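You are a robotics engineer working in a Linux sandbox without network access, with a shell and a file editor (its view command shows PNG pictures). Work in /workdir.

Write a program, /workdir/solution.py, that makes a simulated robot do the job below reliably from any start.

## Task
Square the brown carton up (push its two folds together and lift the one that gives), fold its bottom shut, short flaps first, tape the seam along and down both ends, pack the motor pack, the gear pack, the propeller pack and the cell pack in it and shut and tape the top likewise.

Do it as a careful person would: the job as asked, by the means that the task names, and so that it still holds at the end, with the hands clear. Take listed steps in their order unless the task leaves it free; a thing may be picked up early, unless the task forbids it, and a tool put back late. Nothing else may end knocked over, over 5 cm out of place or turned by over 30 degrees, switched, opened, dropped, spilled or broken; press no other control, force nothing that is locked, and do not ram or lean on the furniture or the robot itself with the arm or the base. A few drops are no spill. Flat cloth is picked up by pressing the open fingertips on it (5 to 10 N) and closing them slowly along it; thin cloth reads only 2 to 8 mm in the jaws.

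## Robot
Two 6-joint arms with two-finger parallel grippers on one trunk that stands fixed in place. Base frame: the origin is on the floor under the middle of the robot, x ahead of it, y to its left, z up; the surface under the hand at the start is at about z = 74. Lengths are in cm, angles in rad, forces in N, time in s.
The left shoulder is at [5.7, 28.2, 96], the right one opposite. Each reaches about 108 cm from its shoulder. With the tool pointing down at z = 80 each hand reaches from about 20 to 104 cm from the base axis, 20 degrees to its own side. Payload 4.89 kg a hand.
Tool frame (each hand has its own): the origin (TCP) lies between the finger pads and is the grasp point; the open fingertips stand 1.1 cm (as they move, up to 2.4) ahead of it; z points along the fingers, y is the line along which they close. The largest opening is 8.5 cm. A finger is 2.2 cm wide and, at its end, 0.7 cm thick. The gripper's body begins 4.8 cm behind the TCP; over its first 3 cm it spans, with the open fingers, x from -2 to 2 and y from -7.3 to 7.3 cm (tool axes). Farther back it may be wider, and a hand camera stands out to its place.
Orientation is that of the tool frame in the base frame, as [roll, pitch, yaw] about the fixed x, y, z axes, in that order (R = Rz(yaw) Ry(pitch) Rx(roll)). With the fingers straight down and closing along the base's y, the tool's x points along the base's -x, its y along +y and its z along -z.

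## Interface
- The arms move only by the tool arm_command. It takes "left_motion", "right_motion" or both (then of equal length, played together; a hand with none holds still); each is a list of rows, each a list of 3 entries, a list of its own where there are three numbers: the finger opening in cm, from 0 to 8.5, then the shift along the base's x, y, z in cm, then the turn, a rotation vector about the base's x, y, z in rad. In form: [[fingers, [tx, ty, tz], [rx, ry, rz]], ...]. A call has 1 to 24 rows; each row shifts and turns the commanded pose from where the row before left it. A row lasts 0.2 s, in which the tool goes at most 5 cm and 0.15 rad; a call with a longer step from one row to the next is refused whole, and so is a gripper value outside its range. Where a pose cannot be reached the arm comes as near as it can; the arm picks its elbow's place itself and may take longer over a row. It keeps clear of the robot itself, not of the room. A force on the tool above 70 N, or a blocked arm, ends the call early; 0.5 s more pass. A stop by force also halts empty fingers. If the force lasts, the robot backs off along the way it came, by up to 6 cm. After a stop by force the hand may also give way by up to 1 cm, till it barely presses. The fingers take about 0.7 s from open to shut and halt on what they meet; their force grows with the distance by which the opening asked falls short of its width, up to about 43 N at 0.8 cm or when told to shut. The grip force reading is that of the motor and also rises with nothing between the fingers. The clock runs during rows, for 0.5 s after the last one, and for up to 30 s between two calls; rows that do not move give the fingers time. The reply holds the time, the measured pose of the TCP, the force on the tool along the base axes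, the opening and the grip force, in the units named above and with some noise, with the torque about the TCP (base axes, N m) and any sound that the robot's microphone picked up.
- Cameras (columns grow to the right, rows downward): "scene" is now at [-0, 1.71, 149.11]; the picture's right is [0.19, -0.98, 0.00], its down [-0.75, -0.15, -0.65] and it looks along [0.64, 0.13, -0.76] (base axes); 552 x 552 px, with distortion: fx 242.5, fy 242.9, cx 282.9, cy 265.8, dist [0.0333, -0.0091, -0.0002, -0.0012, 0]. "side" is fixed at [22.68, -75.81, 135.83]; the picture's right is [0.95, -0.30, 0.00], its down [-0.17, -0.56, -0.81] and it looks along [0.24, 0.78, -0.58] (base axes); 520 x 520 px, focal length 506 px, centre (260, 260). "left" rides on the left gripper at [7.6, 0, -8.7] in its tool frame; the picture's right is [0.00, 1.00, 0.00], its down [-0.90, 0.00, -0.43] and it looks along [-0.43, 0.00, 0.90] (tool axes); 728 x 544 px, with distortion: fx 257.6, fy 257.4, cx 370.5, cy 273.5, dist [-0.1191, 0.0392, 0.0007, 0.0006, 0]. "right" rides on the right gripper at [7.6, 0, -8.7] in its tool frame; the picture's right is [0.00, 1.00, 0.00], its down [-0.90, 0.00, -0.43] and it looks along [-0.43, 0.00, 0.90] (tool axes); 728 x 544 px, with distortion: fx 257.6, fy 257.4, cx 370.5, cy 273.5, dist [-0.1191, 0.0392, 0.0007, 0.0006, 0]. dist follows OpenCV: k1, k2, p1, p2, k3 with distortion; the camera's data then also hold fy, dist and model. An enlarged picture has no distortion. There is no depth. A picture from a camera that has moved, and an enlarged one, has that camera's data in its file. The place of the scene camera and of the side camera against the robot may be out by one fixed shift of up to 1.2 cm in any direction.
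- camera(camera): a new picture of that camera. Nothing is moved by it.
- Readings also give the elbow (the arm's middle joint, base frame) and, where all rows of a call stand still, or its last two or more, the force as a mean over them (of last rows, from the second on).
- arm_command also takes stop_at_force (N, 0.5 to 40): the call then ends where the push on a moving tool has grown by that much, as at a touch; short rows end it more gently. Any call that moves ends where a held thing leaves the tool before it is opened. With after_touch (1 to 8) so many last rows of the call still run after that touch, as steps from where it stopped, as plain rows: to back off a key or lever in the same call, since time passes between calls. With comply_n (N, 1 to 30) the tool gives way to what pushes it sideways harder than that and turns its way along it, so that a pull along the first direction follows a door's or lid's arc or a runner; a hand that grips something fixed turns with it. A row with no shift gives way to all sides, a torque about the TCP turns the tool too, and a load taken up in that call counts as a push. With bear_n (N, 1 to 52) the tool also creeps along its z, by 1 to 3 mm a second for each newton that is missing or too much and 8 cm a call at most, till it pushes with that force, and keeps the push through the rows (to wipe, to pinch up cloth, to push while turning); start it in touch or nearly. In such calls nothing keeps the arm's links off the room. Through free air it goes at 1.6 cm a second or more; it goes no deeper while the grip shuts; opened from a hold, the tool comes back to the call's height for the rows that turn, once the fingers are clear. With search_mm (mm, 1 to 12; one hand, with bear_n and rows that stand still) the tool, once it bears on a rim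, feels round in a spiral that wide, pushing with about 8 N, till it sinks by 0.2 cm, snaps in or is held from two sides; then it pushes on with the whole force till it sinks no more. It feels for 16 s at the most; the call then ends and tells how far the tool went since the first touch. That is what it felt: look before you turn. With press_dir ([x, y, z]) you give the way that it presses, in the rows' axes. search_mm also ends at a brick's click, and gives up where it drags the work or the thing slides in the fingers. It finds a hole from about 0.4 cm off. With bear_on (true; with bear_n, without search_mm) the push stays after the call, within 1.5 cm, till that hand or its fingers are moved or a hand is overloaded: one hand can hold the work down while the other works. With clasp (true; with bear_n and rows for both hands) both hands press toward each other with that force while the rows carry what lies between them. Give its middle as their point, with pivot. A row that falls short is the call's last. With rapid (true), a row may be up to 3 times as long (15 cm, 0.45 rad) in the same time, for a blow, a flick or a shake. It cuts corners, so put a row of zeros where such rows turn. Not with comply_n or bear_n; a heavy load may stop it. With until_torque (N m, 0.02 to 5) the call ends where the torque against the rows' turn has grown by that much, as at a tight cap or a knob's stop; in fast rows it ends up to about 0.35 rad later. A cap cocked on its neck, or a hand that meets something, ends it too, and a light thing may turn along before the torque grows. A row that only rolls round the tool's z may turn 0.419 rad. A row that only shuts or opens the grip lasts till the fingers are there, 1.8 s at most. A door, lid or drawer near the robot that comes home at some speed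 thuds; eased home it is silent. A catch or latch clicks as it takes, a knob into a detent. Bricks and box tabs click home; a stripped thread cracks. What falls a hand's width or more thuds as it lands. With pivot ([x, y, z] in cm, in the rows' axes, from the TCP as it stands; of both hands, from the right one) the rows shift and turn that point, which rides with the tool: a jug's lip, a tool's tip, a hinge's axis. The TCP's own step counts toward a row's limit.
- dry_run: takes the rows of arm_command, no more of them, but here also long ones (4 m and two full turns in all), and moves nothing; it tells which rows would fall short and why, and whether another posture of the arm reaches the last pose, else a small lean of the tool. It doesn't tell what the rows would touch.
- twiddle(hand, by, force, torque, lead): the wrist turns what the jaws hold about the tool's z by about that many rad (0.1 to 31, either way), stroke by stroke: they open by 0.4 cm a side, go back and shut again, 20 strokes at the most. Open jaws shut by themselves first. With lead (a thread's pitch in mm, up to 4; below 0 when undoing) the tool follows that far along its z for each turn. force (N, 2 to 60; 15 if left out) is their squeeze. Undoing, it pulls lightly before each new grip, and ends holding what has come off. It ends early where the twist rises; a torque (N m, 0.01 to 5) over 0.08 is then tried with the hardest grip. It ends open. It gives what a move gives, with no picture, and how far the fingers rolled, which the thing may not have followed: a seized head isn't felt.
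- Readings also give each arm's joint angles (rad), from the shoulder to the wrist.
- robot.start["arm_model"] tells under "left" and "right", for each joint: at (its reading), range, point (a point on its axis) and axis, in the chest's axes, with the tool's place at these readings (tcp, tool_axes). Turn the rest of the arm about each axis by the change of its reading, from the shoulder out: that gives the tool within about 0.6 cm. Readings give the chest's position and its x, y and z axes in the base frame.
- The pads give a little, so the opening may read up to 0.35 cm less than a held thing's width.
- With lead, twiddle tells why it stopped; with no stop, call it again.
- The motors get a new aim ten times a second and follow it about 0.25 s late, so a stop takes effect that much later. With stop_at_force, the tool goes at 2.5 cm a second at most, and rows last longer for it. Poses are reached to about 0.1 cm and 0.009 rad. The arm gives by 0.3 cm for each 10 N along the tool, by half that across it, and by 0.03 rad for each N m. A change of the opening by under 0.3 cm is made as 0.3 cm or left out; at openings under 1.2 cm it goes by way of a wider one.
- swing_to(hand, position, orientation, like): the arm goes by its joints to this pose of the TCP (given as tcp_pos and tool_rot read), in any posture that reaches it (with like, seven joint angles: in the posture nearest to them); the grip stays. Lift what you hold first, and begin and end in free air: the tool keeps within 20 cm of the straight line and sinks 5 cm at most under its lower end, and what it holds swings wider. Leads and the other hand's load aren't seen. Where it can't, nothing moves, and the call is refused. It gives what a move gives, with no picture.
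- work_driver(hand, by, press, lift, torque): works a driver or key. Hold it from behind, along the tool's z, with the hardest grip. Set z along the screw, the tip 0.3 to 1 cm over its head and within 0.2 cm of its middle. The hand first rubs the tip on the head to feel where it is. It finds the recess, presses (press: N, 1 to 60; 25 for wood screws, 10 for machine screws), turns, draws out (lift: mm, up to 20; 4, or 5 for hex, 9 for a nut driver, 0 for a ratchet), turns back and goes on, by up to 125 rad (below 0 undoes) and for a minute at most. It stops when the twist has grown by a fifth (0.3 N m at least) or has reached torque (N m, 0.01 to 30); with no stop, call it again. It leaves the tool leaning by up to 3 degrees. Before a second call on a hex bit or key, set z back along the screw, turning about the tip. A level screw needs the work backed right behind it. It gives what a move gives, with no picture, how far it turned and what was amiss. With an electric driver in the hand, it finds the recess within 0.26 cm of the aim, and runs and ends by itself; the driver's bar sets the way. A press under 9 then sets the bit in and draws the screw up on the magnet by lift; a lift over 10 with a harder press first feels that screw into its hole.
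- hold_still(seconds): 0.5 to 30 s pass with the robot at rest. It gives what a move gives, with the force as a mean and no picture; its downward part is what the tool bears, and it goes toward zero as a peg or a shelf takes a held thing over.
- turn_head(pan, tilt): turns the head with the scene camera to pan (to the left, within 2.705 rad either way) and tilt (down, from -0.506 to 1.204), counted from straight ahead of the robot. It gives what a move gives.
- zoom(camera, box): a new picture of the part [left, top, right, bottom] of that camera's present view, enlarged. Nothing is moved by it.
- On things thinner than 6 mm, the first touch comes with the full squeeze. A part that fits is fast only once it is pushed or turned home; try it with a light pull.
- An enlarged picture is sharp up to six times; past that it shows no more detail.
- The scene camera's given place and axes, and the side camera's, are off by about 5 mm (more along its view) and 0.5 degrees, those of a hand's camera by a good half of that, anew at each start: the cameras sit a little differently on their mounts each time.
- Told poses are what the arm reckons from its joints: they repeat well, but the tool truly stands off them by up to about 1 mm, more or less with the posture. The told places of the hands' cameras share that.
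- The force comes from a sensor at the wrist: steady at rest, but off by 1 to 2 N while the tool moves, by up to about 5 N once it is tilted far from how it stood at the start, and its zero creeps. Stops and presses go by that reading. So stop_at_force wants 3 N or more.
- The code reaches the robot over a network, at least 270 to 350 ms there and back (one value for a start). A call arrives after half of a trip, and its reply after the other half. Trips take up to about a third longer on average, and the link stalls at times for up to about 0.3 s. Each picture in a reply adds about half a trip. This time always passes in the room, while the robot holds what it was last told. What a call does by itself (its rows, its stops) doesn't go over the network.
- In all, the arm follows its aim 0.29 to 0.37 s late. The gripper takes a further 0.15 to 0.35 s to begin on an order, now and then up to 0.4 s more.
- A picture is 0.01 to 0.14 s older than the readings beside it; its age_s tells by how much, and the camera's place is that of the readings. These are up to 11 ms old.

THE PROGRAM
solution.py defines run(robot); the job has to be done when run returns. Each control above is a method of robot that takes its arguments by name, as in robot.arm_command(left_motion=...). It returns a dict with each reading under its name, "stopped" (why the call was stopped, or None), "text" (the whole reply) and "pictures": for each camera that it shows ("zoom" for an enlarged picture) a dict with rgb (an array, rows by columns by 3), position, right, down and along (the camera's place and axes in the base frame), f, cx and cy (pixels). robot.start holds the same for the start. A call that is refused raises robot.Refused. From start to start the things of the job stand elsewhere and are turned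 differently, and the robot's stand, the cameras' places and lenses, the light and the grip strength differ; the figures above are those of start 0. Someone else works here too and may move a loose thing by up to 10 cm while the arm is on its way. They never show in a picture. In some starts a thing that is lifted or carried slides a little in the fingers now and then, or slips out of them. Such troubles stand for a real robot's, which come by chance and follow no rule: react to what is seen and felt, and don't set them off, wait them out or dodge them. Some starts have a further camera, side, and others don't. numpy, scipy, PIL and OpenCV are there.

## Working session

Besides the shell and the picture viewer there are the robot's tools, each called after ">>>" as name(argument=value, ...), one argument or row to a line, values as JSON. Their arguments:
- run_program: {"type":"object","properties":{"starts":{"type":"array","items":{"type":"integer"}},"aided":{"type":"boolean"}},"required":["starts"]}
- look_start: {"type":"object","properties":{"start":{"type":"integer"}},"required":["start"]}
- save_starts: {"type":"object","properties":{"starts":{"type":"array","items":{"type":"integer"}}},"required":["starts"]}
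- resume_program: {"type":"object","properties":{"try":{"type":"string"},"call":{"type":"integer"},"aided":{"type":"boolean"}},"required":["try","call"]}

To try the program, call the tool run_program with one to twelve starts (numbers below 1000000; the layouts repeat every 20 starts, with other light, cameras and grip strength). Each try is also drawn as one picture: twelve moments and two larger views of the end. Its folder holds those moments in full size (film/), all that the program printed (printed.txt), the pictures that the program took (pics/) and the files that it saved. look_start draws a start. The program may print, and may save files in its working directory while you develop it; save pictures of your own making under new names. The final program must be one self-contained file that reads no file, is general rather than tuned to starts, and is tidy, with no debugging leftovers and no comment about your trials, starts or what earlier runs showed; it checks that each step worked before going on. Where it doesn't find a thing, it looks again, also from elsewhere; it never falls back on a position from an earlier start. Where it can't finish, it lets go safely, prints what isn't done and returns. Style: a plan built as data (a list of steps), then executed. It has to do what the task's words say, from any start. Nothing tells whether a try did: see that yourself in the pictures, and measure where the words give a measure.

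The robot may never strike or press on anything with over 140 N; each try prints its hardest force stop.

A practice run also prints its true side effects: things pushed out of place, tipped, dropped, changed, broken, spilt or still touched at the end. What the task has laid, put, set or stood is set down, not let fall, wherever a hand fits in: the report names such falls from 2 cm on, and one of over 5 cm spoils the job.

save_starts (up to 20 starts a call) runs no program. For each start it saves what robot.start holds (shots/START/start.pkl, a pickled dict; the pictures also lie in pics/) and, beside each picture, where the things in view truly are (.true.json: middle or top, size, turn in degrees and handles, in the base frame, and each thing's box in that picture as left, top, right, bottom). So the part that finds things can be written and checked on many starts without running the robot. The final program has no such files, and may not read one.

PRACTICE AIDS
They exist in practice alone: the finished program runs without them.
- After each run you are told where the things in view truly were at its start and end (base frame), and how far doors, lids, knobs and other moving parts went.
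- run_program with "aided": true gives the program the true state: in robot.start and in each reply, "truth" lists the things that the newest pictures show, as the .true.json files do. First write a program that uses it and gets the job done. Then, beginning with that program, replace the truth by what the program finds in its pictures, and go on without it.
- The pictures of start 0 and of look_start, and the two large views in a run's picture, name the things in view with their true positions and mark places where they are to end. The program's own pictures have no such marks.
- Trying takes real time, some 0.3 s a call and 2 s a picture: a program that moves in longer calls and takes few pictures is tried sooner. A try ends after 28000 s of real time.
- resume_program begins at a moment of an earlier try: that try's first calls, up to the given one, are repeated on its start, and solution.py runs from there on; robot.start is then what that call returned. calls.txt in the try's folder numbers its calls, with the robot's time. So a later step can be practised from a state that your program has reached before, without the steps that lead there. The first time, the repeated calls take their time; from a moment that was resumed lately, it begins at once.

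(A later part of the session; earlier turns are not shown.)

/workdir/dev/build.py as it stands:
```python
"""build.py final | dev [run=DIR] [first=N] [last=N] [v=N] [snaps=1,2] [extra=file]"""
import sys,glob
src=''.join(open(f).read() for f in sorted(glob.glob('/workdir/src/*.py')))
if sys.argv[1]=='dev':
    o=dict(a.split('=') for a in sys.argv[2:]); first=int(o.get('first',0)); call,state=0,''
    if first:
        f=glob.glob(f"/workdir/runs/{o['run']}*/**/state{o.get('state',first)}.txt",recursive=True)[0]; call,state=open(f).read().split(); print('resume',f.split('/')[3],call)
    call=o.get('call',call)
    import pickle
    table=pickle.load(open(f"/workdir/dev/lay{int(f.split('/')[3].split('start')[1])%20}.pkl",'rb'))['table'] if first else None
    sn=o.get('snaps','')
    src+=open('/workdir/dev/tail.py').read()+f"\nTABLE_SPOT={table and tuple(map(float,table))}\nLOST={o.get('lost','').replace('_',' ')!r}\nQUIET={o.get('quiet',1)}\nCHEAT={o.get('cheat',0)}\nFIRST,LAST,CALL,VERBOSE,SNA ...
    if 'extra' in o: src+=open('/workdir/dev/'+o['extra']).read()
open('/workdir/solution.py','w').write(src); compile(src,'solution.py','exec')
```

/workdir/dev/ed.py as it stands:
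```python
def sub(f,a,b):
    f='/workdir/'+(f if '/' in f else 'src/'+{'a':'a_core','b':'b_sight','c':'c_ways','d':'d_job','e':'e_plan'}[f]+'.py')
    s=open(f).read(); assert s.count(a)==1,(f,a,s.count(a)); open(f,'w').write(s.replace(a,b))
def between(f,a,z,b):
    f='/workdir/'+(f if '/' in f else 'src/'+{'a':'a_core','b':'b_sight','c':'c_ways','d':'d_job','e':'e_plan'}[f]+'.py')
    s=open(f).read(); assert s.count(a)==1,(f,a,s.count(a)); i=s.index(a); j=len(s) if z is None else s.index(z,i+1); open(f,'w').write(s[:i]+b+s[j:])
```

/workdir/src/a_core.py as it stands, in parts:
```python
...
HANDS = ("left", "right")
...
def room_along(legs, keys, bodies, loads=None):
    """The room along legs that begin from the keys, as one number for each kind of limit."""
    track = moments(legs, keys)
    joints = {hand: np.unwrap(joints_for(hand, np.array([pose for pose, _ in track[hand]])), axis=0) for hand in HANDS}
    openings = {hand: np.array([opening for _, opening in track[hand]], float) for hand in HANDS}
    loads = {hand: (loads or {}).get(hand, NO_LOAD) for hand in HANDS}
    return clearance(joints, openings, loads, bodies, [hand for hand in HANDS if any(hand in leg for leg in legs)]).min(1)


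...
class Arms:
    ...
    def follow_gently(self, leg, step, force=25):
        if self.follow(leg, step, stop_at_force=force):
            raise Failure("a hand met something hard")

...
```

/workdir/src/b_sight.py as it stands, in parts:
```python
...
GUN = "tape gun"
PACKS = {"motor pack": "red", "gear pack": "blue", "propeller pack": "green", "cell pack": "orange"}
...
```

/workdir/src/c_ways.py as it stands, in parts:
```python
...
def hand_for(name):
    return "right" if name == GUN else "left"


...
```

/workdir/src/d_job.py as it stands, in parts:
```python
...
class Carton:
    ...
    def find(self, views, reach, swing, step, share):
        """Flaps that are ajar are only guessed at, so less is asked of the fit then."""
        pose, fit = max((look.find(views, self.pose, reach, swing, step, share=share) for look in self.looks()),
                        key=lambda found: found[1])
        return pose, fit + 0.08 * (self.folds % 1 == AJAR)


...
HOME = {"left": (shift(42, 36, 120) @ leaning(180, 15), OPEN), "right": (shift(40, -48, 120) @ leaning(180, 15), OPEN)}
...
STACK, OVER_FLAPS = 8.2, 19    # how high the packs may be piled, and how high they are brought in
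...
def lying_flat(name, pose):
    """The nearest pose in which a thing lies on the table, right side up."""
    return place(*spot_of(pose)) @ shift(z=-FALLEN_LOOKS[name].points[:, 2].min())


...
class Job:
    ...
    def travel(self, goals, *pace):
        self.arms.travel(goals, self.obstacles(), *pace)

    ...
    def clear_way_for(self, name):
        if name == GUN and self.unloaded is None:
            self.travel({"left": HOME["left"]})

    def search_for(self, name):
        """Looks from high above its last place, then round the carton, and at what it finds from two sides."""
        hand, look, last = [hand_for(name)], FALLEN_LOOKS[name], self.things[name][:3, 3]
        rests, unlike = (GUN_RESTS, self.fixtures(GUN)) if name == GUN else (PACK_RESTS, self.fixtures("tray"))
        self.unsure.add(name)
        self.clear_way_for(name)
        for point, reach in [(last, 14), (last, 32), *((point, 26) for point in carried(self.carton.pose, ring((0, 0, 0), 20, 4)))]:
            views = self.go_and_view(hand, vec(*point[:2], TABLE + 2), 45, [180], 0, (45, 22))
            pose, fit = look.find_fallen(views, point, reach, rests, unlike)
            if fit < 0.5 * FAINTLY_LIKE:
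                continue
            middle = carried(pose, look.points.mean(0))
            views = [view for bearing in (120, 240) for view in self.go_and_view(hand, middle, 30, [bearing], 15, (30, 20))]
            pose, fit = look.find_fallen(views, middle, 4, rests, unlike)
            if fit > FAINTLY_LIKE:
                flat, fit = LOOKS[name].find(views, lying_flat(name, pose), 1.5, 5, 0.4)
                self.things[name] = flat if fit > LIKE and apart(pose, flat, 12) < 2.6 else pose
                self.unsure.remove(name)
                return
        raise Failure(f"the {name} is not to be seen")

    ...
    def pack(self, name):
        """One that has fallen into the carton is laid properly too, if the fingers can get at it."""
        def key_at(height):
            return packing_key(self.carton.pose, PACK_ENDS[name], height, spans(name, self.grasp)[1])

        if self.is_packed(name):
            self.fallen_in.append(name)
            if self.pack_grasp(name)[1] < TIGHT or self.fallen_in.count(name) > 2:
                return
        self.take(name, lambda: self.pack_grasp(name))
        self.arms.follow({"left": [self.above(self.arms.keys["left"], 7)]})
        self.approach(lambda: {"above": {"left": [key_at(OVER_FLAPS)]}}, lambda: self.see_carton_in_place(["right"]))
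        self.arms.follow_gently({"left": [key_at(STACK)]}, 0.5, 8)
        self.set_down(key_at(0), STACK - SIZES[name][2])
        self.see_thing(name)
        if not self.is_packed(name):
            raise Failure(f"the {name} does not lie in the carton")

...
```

>>> resume_program(
  try="077_start106",
  call=350,
  aided=true,
)

```text
start 106: the program ran to its end; ended at 1182 s after 70 calls; force stops 0; side effects: none; picture: runs/083_start106/film.png
truly, at the start (base frame, cm): brown carton middle [60.8, -29.4, 74.2], turned -101.0 degrees; motor pack middle [65.4, 11.3, 75.9], turned -82.0 degrees; brown carton inside top [56.9, -28.7, 81.8], turned -101.0 degrees; gear pack middle [56.5, 10.0, 75.7], turned -82.0 degrees; propeller pack middle [67.1, -0.6, 75.6], turned -82.0 degrees; cell pack middle [58.2, -1.9, 76.0], turned -82.0 degrees; packing tray middle [61.8, 4.7, 74.7], turned -172.0 degrees; brown carton back bottom flap middle [49.8, -42.6, 75.1], turned to 0.0 degrees (shut 90.0, open 0.0); brown carton back wall middle [58.0, -44.2, 75.1], turned to 178.0 degrees (shut 90.0, open 0.0); brown carton back top flap middle [66.3, -45.7, 75.1], turned to 0.0 degrees (shut 90.0, open 0.0); brown carton front bottom flap middle [52.5, -27.9, 74.2], turned to 0.0 degrees (shut 90.0, open 0.0); brown carton left bottom flap middle [53.5, -25.0, 74.8], turned to 0.0 degrees (shut 90.0, open 0.0); brown carton left wall middle [61.3, -26.5, 74.8], turned to 2.0 degrees (shut 90.0, open 0.0); brown carton front top flap middle [69.0, -31.0, 74.2], turned to 0.0 degrees (shut 90.0, open 0.0); brown carton left top flap middle [69.2, -27.9, 74.8], turned to 0.0 degrees (shut 90.0, open 0.0); blue tape gun middle [64.2, -68.9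, 76.9], turned -16.0 degrees
truly, at the end (base frame, cm): brown carton middle [59.3, -32.5, 78.7], turned -139.0 degrees; motor pack middle [57.7, -23.5, 76.2], turned -138.0 degrees; brown carton inside top [54.3, -26.7, 74.8], turned -139.0 degrees; gear pack middle [51.2, -30.6, 76.0], turned -125.0 degrees; propeller pack middle [67.1, -0.6, 75.6], turned -82.0 degrees; cell pack middle [58.2, -1.9, 76.0], turned -82.0 degrees; brown carton left top flap middle [62.4, -19.8, 86.7], turned to -0.0 degrees (shut 90.0, open 0.0); brown carton back top flap middle [49.3, -21.0, 87.1], turned to 1.3 degrees (shut 90.0, open 0.0); brown carton front top flap middle [59.3, -32.6, 87.1], turned to -1.1 degrees (shut 90.0, open 0.0); brown carton right top flap middle [46.1, -33.7, 86.7], turned to 0.0 degrees (shut 90.0, open 0.0); brown carton left wall middle [62.4, -19.8, 78.7], turned to 89.4 degrees (shut 90.0, open 0.0); brown carton back wall middle [49.2, -20.9, 78.7], turned to 90.6 degrees (shut 90.0, open 0.0); brown carton left bottom flap middle [59.5, -22.3, 74.6], turned to 89.8 degrees (shut 90.0, open 0.0); brown carton back bottom flap middle [51.7, -23.8, 74.2], turned to 90.1 degrees (shut 90.0, open 0.0); brown carton right wall middle [46.1, -33.6, 78.7], turned to 89.4 degrees (shut 90.0, open 0.0); brown carton front bottom flap middle [56.8, -29.6, 74.2], turned to 90.1 degrees (shut 90.0, open 0.0)
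truly, parts that move: brown carton back bottom flap turns from 90 (shut) to 0 (open) degrees: 0 at the start, 0 to 90.2 on the way, 90.1 at the end; brown carton back wall turns from 90 (shut) to 0 (open) degrees: 178 at the start, 90.6 to 178 on the way, 90.6 at the end; brown carton back top flap turns from 90 (shut) to 0 (open) degrees: 0 at the start, 0 to 1.3 on the way, 1.3 at the end; brown carton front bottom flap turns from 90 (shut) to 0 (open) degrees: 0 at the start, 0 to 90.2 on the way, 90.1 at the end; brown carton left bottom flap turns from 90 (shut) to 0 (open) degrees: 0 at the start, 0 to 89.9 on the way, 89.8 at the end; brown carton left wall turns from 90 (shut) to 0 (open) degrees: 2 at the start, 2 to 89.4 on the way, 89.4 at the end; brown carton front top flap turns from 90 (shut) to 0 (open) degrees: 0 at the start, -1.1 to 1.3 on the way, -1.1 at the end; brown carton left top flap turns from 90 (shut) to 0 (open) degrees: 0 at the start, 0 to 0 on the way, -0 at the end
e tool's z of: [0.0, -4.538]
  403 snap F[ 0.23 -7.36  4.7 ] B[-0.14  8.02  4.7 ] L[10.72  0.43  4.7 ] R[-10.63   0.23   4.7 ] dyaw 0.3 bbf=90 bw=91 fbf=90 lw=89 rbf=90 rw=89
Could not pack the gear pack: the left hand fell short of its way.
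#22 have the carton in its place for the gear pack @404 1127s
  407 1140s set_down:gear pack r24 L[-0.8 -0.2 1.6]w5.12 r[-0.4 -1.7 0.8] STOP row 24 (left hand): the force on the tool changed
#23 have the gear pack at hand @409 1144s
  412 ready_pack gear pack [58.4 -2.9 -81.5] fit 0.11 err [7.2 27.7 -0.3] 43 tilt 0/0
  414 fallen gear pack views 1 reach 14 [51.2 -31.0 75.6] up [-0.1 -0.0 1.0] fit 0.43 err [-0.0 -0.4 -0.4] 0 tilt 4/0
  420 fallen gear pack views 2 reach 4 [51.2 -30.7 76.1] up [-0.0 0.0 1.0] fit 0.49 err [-0.0 -0.1 0.1] 1 tilt 3/0
  420 search_for gear pack [51.1 -30.8 -125.1] fit 0.45 err [-0.1 -0.2 -0.7] -0 tilt 0/0
#24 pack the gear pack @420 1182s
#25 have the carton in its place for the propeller pack @420 1182s
END @420 1182s
```

```bash
cd /workdir; cut -c1-700 runs/083_start106/printed.txt | grep -v "^ *$" | grep -v "rip$" | sed -n 6,40p
```

```text
  360 fallen gear pack views 1 reach 14 [51.3 -30.7 75.8] up [0.1 0.1 1.0] fit 0.44 err [-0.0 -0.4 -0.2] -1 tilt 6/0
  366 fallen gear pack views 2 reach 4 [51.2 -30.4 76.1] up [0.0 0.0 1.0] fit 0.51 err [-0.1 -0.1 0.1] -0 tilt 0/0
  366 search_for gear pack [51.2 -30.6 55.6] fit 0.47 err [-0.1 -0.3 -0.7] 1 tilt 0/0
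#24 pack the gear pack @366 1013s
  370 see_thing gear pack [51.1 -30.9 54.7] fit 0.49 err [-0.2 -0.6 -0.7] -0 tilt 0/0
  372 1039s take:gear pack r24 L[-0.4 -1.6 0.2]w6.83 r[0.2 -1.3 0.5] STOP row 19 (left hand): the force on the tool changed
  LAST  369 1032s travel:443 r5 L[-0.1 -0.7 -0.2]w8.51 r[0.1 -1.1 0.4]
  LAST  371 1034s travel:443 r1 L[-0.6 -0.6 0.1]w8.51 r[0.2 -1.2 0.3]
  LAST  372 1039s take:gear pack r24 L[-0.4 -1.6 0.2]w6.83 r[0.2 -1.3 0.5] STOP row 19 (left hand): the force on the tool changed
  LAST pack:2063 take:1538 follow_gently:388
  374 snap F[ 0.13 -7.53  4.7 ] B[-0.06  7.8   4.7 ] L[10.76  0.17  4.7 ] R[-10.62   0.18   4.7 ] dyaw 0.5 bbf=90 bw=91 fbf=90 lbf=90 lw=89 rbf=90 rw=89
Could not pack the gear pack: a hand met something hard.
#22 have the carton in its place for the gear pack @376 1044s
#23 have the gear pack at hand @376 1044s
  381 fallen gear pack views 1 reach 14 [51.2 -30.8 75.6] up [-0.1 -0.0 1.0] fit 0.42 err [-0.1 -0.5 -0.4] -1 tilt 4/0
  387 fallen gear pack views 2 reach 4 [51.1 -30.4 76.3] up [0.0 0.1 1.0] fit 0.48 err [-0.2 -0.1 0.3] 0 tilt 5/0
  387 search_for gear pack [51.1 -30.6 55.1] fit 0.43 err [-0.2 -0.3 -0.7] 0 tilt 0/0
#24 pack the gear pack @387 1082s
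  391 see_thing gear pack [51.0 -30.9 55.1] fit 0.50 err [-0.3 -0.6 -0.7] 0 tilt 0/0
  400 carton 3,2 moved [-0.1 -0.5 0.2] fit 0.40 err [-0.0 -0.3 -0.3] bbf=90 bw=91 fbf=90 lw=89 rbf=90 rw=89
  LAST  398 1120s travel:443 r4 L[-0.8 -0.4 -0.7]w5.12 r[0.3 -1.3 0.8]
  LAST  401 1124s travel:443 r1 L[-0.4 -0.3 -0.9]w5.12 r[0.3 -1.5 0.6]
  LAST  402 1125s pack:gear pack r22 L[-0.5 -0.3 -0.6]w5.12 r[0.5 -1.3 0.8]
  LAST pack:2066 follow_gently:387 follow:383
  LAST left_joint angles: [0.852, 0.935, 0.0, 0.649, 1.585, 1.566, -1.602] | left hand out of reach, approached as far as the arm can: row 1 (row 1: the arm would meet the other arm; short by 0.3 cm and 0.0 rad) | right_joint angles: [-0.337, -0.192, 0.0, 1.555, 1.365, 1.236, -1.566] | left joints allow a turn about the tool's z of: [0.0, -4.538]
  403 snap F[ 0.23 -7.36  4.7 ] B[-0.14  8.02  4.7 ] L[10.72  0.43  4.7 ] R[-10.63   0.23   4.7 ] dyaw 0.3 bbf=90 bw=91 fbf=90 lw=89 rbf=90 rw=89
Could not pack the gear pack: the left hand fell short of its way.
#22 have the carton in its place for the gear pack @404 1127s
  407 1140s set_down:gear pack r24 L[-0.8 -0.2 1.6]w5.12 r[-0.4 -1.7 0.8] STOP row 24 (left hand): the force on the tool changed
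#23 have the gear pack at hand @409 1144s
  412 ready_pack gear pack [58.4 -2.9 -81.5] fit 0.11 err [7.2 27.7 -0.3] 43 tilt 0/0
  414 fallen gear pack views 1 reach 14 [51.2 -31.0 75.6] up [-0.1 -0.0 1.0] fit 0.43 err [-0.0 -0.4 -0.4] 0 tilt 4/0
  420 fallen gear pack views 2 reach 4 [51.2 -30.7 76.1] up [-0.0 0.0 1.0] fit 0.49 err [-0.0 -0.1 0.1] 1 tilt 3/0
  420 search_for gear pack [51.1 -30.8 -125.1] fit 0.45 err [-0.1 -0.2 -0.7] -0 tilt 0/0
#24 pack the gear pack @420 1182s
```

```bash
cd /workdir; python3 - <<'E'
exec(open('dev/ed.py').read())
sub('d','''        if name == GUN and self.unloaded is None:
            self.travel({"left": HOME["left"]})
''','''        """Sends the hand home that is not needed for this thing, unless it holds the flaps down."""
        if self.unloaded is None:
            self.travel({hand: HOME[hand] for hand in HANDS if hand != hand_for(name)})
''')
sub('d','''LOOKS[name].find(views, lying_flat(name, pose), 1.5, 5, 0.4)''','''LOOKS[name].find(views, lying_flat(name, pose), 1.5, 5, 0.4, 0.8 * (name in PACKS))''')
sub('d','''        self.arms.follow_gently({"left": [key_at(STACK)]}, 0.5, 8)
''','''        if room_along([{"left": [key_at(STACK), key_at(0)]}], self.arms.keys, [])[-1] < 1.5:
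            self.clear_way_for(name)
        self.arms.follow_gently({"left": [key_at(STACK)]}, 0.5, 8)
''')
sub('a','''    """The room along legs that begin from the keys, as one number for each kind of limit."""''','''    """The room along legs that begin from the keys, as one number for each kind of limit; the last is between the arms."""''')
E
python3 dev/build.py dev run=077_start106 first=22 state=24 call=350 lost=gear_pack v=1 last=28
```

```text
resume 077_start106 337
```

>>> resume_program(
  try="077_start106",
  call=350,
  aided=true,
)

```text
start 106: the program ran to its end; ended at 1130 s after 56 calls; force stops 0; side effects: none; picture: runs/084_start106/film.png
truly, at the start (base frame, cm): brown carton middle [60.8, -29.4, 74.2], turned -101.0 degrees; motor pack middle [65.4, 11.3, 75.9], turned -82.0 degrees; brown carton inside top [56.9, -28.7, 81.8], turned -101.0 degrees; gear pack middle [56.5, 10.0, 75.7], turned -82.0 degrees; propeller pack middle [67.1, -0.6, 75.6], turned -82.0 degrees; cell pack middle [58.2, -1.9, 76.0], turned -82.0 degrees; packing tray middle [61.8, 4.7, 74.7], turned -172.0 degrees; brown carton back bottom flap middle [49.8, -42.6, 75.1], turned to 0.0 degrees (shut 90.0, open 0.0); brown carton back wall middle [58.0, -44.2, 75.1], turned to 178.0 degrees (shut 90.0, open 0.0); brown carton back top flap middle [66.3, -45.7, 75.1], turned to 0.0 degrees (shut 90.0, open 0.0); brown carton front bottom flap middle [52.5, -27.9, 74.2], turned to 0.0 degrees (shut 90.0, open 0.0); brown carton left bottom flap middle [53.5, -25.0, 74.8], turned to 0.0 degrees (shut 90.0, open 0.0); brown carton left wall middle [61.3, -26.5, 74.8], turned to 2.0 degrees (shut 90.0, open 0.0); brown carton front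 top flap middle [69.0, -31.0, 74.2], turned to 0.0 degrees (shut 90.0, open 0.0); brown carton left top flap middle [69.2, -27.9, 74.8], turned to 0.0 degrees (shut 90.0, open 0.0); blue tape gun middle [64.2, -68.9, 76.9], turned -16.0 degrees
truly, at the end (base frame, cm): brown carton middle [59.2, -32.4, 78.7], turned -140.0 degrees; motor pack middle [57.7, -23.4, 76.2], turned -139.0 degrees; brown carton inside top [54.3, -26.6, 74.8], turned -140.0 degrees; gear pack middle [50.6, -29.8, 76.0], turned -141.0 degrees; propeller pack middle [57.8, -23.8, 78.9], turned -140.0 degrees; cell pack middle [58.2, -1.9, 76.0], turned -82.0 degrees; brown carton left top flap middle [62.4, -19.7, 86.7], turned to -0.0 degrees (shut 90.0, open 0.0); brown carton front top flap middle [59.2, -32.4, 87.1], turned to -0.3 degrees (shut 90.0, open 0.0); brown carton back top flap middle [49.3, -20.8, 87.1], turned to 1.3 degrees (shut 90.0, open 0.0); brown carton right top flap middle [46.0, -33.5, 86.7], turned to 0.0 degrees (shut 90.0, open 0.0); brown carton left wall middle [62.4, -19.7, 78.7], turned to 89.4 degrees (shut 90.0, open 0.0); brown carton back wall middle [49.2, -20.8, 78.7], turned to 90.6 degrees (shut 90.0, open 0.0); brown carton left bottom flap middle [59.5, -22.2, 74.6], turned to 89.8 degrees (shut 90.0, open 0.0); brown carton front bottom flap middle [56.8, -29.5, 74.2], turned to 90.1 degrees (shut 90.0, open 0.0); brown carton back bottom flap middle [51.7, -23.7, 74.2], turned to 90.1 degrees (shut 90.0, open 0.0); brown carton right wall middle [46.0, -33.5, 78.7], turned to 89.4 degrees (shut 90.0, open 0.0)
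truly, parts that move: brown carton back bottom flap turns from 90 (shut) to 0 (open) degrees: 0 at the start, 0 to 90.2 on the way, 90.1 at the end; brown carton back wall turns from 90 (shut) to 0 (open) degrees: 178 at the start, 90.6 to 178 on the way, 90.6 at the end; brown carton back top flap turns from 90 (shut) to 0 (open) degrees: 0 at the start, 0 to 1.3 on the way, 1.3 at the end; brown carton front bottom flap turns from 90 (shut) to 0 (open) degrees: 0 at the start, 0 to 90.2 on the way, 90.1 at the end; brown carton left bottom flap turns from 90 (shut) to 0 (open) degrees: 0 at the start, 0 to 89.9 on the way, 89.8 at the end; brown carton left wall turns from 90 (shut) to 0 (open) degrees: 2 at the start, 2 to 89.4 on the way, 89.4 at the end; brown carton front top flap turns from 90 (shut) to 0 (open) degrees: 0 at the start, -0.3 to 1.3 on the way, -0.3 at the end; brown carton left top flap turns from 90 (shut) to 0 (open) degrees: 0 at the start, 0 to 0 on the way, -0 at the end
0s
  371 see_thing gear pack [51.2 -30.5 54.8] fit 0.51 err [-0.1 -0.2 0.1] -0 tilt 0/0
  380 carton 3,2 moved [-0.3 -0.2 -0.2] fit 0.43 err [-0.3 -0.2 -0.8] bbf=90 bw=91 fbf=90 lw=89 rbf=90 rw=89
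  383 1072s set_down:gear pack r24 L[-0.5 -1.0 -0.8]w5.12 r[1.0 -0.7 -0.2] STOP row 19 (left hand): the force on the tool changed
  386 see_thing gear pack [50.8 -29.8 38.8] fit 0.44 err [0.2 -0.0 0.7] -0 tilt 10/0
#25 have the carton in its place for the propeller pack @386 1077s
#26 have the propeller pack at hand @386 1077s
#27 pack the propeller pack @389 1087s
  392 see_thing propeller pack [67.0 -0.7 -81.6] fit 0.50 err [-0.1 -0.1 0.0] 0 tilt 0/0
  400 carton 3,2 moved [0.1 0.1 0.5] fit 0.49 err [-0.2 -0.1 -0.3] bbf=90 bw=91 fbf=90 lbf=90 lw=89 rw=89
  403 1126s set_down:propeller pack r24 L[-1.4 -0.4 1.1]w5.40 r[0.8 -0.8 0.7] STOP row 13 (left hand): the force on the tool changed
  406 see_thing propeller pack [57.7 -23.8 -140.4] fit 0.50 err [-0.1 0.0 0.0] -0 tilt 0/0
END @406 1130s
```

```bash
cd /workdir; cp -r src backup/src_084; python3 dev/build.py final; python3 -m pyflakes solution.py 2>&1 | head; python3 - <<'E'
import re,ast,collections
s=open('/workdir/solution.py').read(); t=ast.parse(s)
names=collections.Counter(re.findall(r'[A-Za-z_]\w*',s))
for n in ast.walk(t):
    if isinstance(n,(ast.FunctionDef,ast.ClassDef)) and names[n.name]<2: print('unused def',n.name)
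    if isinstance(n,ast.Name) and isinstance(n.ctx,ast.Store) and names[n.id]<2: print('unused',n.id,n.lineno)
    if isinstance(n,ast.FunctionDef):
        used={x.id for x in ast.walk(n) if isinstance(x,ast.Name) and isinstance(x.ctx,ast.Load)}
        for a in n.args.args:
            if a.arg not in used and a.arg!='self': print('unused arg',n.name,a.arg)
        for x in ast.walk(n):
            if isinstance(x,ast.Name) and isinstance(x.ctx,ast.Store) and x.id not in used and x.id!='_': print('unused local',n.name,x.id)
L=s.splitlines(); print(len(L),[(k,sum(len(l)>k for l in L)) for k in (100,110,120,125,130)])
for i,l in enumerate(L):
    if len(l)>120: print(i+1,len(l),l.strip()[:200])
E
```

```text
python3.13: No module named pyflakes
unused FLAP 858
2175 [(100, 256), (110, 145), (120, 64), (125, 30), (130, 12)]
271 123 """The room along legs that begin from the keys, as one number for each kind of limit; the last is between the arms."""
276 122 return clearance(joints, openings, loads, bodies, [hand for hand in HANDS if any(hand in leg for leg in legs)]).min(1)
411 122 joints = {hand: np.vstack([np.linspace(a, b, n + 1)[1:] for a, b, n in zip(stops[hand], stops[hand][1:], counts)])
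424 121 at_ends = clearance(ends, {hand: np.full(2, openings[hand]) for hand in HANDS}, self.loads, bodies, goals).min(0)
473 122 return [brown, 1 - brown, ramp(sat, 0.3, 0.18) * ramp(value, 0.55, 0.7), ramp(sat, 0.4, 0.25) * ramp(value, 0.7, 0.5),
474 128 ramp(sat, 0.36, 0.22) * lit, near(355, 15) * ramp(sat, 0.2, 0.45) * lit, near(27, 10) * ramp(sat, 0.52, 0.68) * lit,
535 131 return np.array([cv2.remap(np.where(self.open, shade, np.float32("nan")), u, v, cv2.INTER_NEAREST, borderValue=math.nan)[0]
546 126 return np.vstack([1.5 * (m - cv2.blur(m, wide)) - 0.1 for m in edges] + [m - 0.5 for m in colours]).astype(np.float32)
600 131 turns, origins, axes = (part.astype(np.float32) for part in (poses[:, :3, :3], poses[:, :3, 3] - view.position, view.axes))
610 127 facing = np.maximum(*(eye @ normal - (points * normal).sum(0) for normal in (face, other_face))) / np.maximum(depth, 1)
611 126 weights = self.marks[:, 13] * ((facing > 0.1) & (depth > 1) & (view.open[v.astype(np.int32), u.astype(np.int32)] > 0))
643 129 spots = np.unique((spots[order[:keep], None] + lattice(*2 * np.sign(counts)) * cell).reshape(-1, 4).round(4), axis=0)
650 124 poses = np.concatenate([spots @ shift(z=0.2 - ((self.points - middle) @ rest[2, :3]).min()) @ rest @ shift(*-middle)
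671 126 poses[:, :3, :3], poses[:, :3, 3] = Rotation.from_rotvec(np.outer(spots[:, 3], Z), degrees=True).as_matrix(), spots[:, :3]
695 129 look.line((1.1, inner, tip), (1.1, outer, tip), 1, behind, 4).line((1.1, outer, tip), (1.1, outer, tip - 1), 0.5, behind)
696 127 look.line((-1.1, inner, tip), (1.1, inner, tip), 1, behind).line((-1.1, inner, tip), (-1.1, inner, tip - 3), 1, behind)
706 126 look.line((-18, side * 4.4, 1.25), (3, side * 4.4, 1.25), 0.7).line((3, side * 4.1, 1.25), (18, side * 4.1, 0.7), 0.7)
745 126 look.line((-10.3, end * 4.9, side * across), (10.3, end * 4.9, side * across), weight, (end * Y,) * 2, 12)
787 123 look.patch("blue", ring(hub + Z * 0.5, 2.6)[2:7], 0.8, -Z).patch("other", grid((7, 10, 13, 16), (-0.5, 2), 0), 1.5, -Z)
846 122 LOOKS = {GUN: gun_look(), "tray": tray_look(), **{name: pack_look(colour, SIZES[name]) for name, colour in PACKS.items()}}
874 123 return {hand: [touching(shift(*carried(pose, vec(8 * END[hand], 0, z))), (0, 0, 0), leaning(bearing, lean), 0, 1.1)
916 122 "overbend": {"right": [right(*giving_fold(*at), 90) for at in ((118, 4.5), (126, 6), (134, 8), (136, 10.8))]},
964 124 return END[hand] * (HALF_LENGTH - radius * sin(angle) + off * cos(angle)), y, radius * cos(angle) + off * sin(angle)
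968 123 return touching(hinges, point("left", angle, off, y), spin("y", tilt) @ leaning(90, lean), OPEN, y=OPEN / 2 + 0.35)
1037 125 GUN_BALLS = np.array([[-4.3, 0, GUN_AXIS, 1.9], [-1, 0, GUN_AXIS, 1.9], [19.5, -1, GUN_AXIS, 2.9], [23, -2.5, GUN_AXIS, 2.7]]
1095 124 return [(rest @ about((24.4, 0, 0), spin("y", 55 - 55 * share)) @ about(pads, spin("y", turn * share)) @ grasp, 0.0)
1302 123 CREEP = {BOTTOM_UP: shift(-1) @ spin("z", 5), UPRIGHT: shift()}    # how the carton gives way as its short flaps are folded
1353 124 + container(self.things["tray"], 19, 25, 1.4, middle) + container(self.carton.pose, 21.7, 15.7, 15, middle))
1373 125 centres, radii = balls_of(hand, joints_for(hand, arms.pose(hand)[None]), vec(arms.width(hand)), arms.loads[hand])
1393 133 return {hand: viewing_key(point, distance + max(0, farther), *settings[2 * i:2 * i + 2]) for i, hand in enumerate(hands)}
1396 121 return room_along([{hand: [key] for hand, key in keys(*settings).items()}], self.arms.keys, self.obstacles())
1399 133 lines = np.vstack([np.linspace(point, carried(pose, HAND_BALLS[0, :3]), 10)[2:] for pose, _ in keys(*settings).values()])
1402 132 screens = self.fixtures("tray", GUN) + container(self.carton.pose, 21.7, 15.7, self.carton.height + self.carton.over, point)
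1436 125 """Looks from where the hands are. Unless that clearly shows the expected, the free ones also look from higher up."""
1469 132 for point, reach in [(last, 14), (last, 32), *((point, 26) for point in carried(self.carton.pose, ring((0, 0, 0), 20, 4)))]:
1475 124 views = [view for bearing in (120, 240) for view in self.go_and_view(hand, middle, 30, [bearing], 15, (30, 20))]
1485 122 """Looks from where the hand is, and searches unless that shows about the expected. Tells how far it has moved."""
1487 122 look, like = (LOOKS[name], LIKE) if name == GUN and lies_flat(name, known) else (FALLEN_LOOKS[name], FAINTLY_LIKE)
1512 133 return [(room_along([{hand_for(name): [key, backed(key, 5), self.above(backed(key, 5), 5)]}], self.arms.keys, bodies), grasp)
1533 137 return {"above": {hand: [self.above(backed((key[0], OPEN), 5), 5)]}, "near": {hand: [backed(key, 5)]}, "down": {hand: [key]}}
1540 121 if arms.follow(legs["down"], 0.5, stop_at_force=8) and apart(arms.pose(hand), legs["down"][hand][0][0], 0) > 0.6:
1570 121 """Presses the shut fingers on what has this outline, and draws it by about the usual shift to where it has room.
1582 138 [room_at(shift(x, y)), 3 * distance_to(bodies, passing).min() + 1, self.table_room(passing[-len(outline):])])
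1617 130 self.drag("left", carried(tray, np.array(corners_of(19, 25, 1.4))), self.obstacles("tray"), lambda by: 5, by[:2], 0.1)
1636 127 by = self.drag("right", outline, self.fixtures(), lambda by: distance_to(home, carried(by, outline)).min() - 3,
1675 121 + [self.carrying_room(stances[i], stances[i + 1], grips[4 * i:4 * i + 4]) for i in (0, 1)])
1691 125 rooms, in_reach = [], search(lambda *settings: gun_room(self.carton, *settings), USUAL_GUN, GUN_SPREAD, 5, 24)[1] > 0
1696 127 settings, room = search(self.turning_room, (*settings[:2], 92, *USUAL_GRIPS * 2), (9, 9, 15, *GRIP_SPREAD * 2), 12, 60)
1727 121 attitudes, _ = search(lambda *attitudes: room_along(sliding_legs(self.carton.pose, goal, attitudes).values(),
1728 128 HOME, self.fixtures()), (125, 25, 215, 25), (25, 10) * 2, 4, 20)
1735 125 settings, better = search(room_at, (*spot_of(self.places["turning"]), 15, *USUAL_GRIPS), (4, 5, 10, 5, *GRIP_SPREAD))
1831 126 legs = self.approach(lambda: long_flap_legs(self.carton.pose, self.carton.height), lambda: self.see_carton(["right"]))
1863 126 room_along(taping_outline(top, grasp), keys, self.fixtures(GUN), {"right": load_of(GUN, grasp)}))
1873 121 room = room_along([{"right": [raised(way[0], 7), *way[::2], backed(way[-1], 5)]}], keys, self.obstacles(GUN))
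1876 125 return np.concatenate([room, [distance_to(self.obstacles(GUN), outline).min() - 3, self.table_room(outline) - 1],
1877 124 self.standing_up_room(rest, gun_grasp(USUAL_GUN[0]), self.carton, keys, *USUAL_GUN[1:])])
1879 131 spot, room = search(room_of, spot_of(self.homes.get(GUN, self.things[GUN])), [0.1] * 3 if at_home else (22, 12, 35), 6, 24)
1919 124 arms.follow({"right": standing_keys(arms.pose("right") @ np.linalg.inv(self.grasp), self.grasp, *standing)}, 2, 0.1)
1982 122 roller.move((-11.3, height + 0.2, 45), (-12.4, height - 0.1, 40), (-WALL - 1.4, 0.2, 36), (-WALL - 1.4, -1.2, 35))
1991 127 """Each hand looks at its half of the seam and at its end wall. The tape differs from the card in hue, or it gleams."""
1995 129 views = self.go_and_view([hand], carried(top, vec(16 * end, 0, -1)), 24, [yaw_of(top) + 90 - 90 * end], 12, (12, 10))
2010 123 """The best grasp, and its room. One across the pack's width and with little turning to the carton is preferred."""
2030 141 ways = [(pose @ about((0, side * across / 2, finger_reach(across) + height - 3), spin("x", 42 * side)), opening) for side in (1, -1)]
2081 135 ways = [[raised(backed(key, back / 3), 1.5), self.above(backed(key, back), up)] for back, up in ((4, 9), (0, 9), (0, 1.5))]
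```

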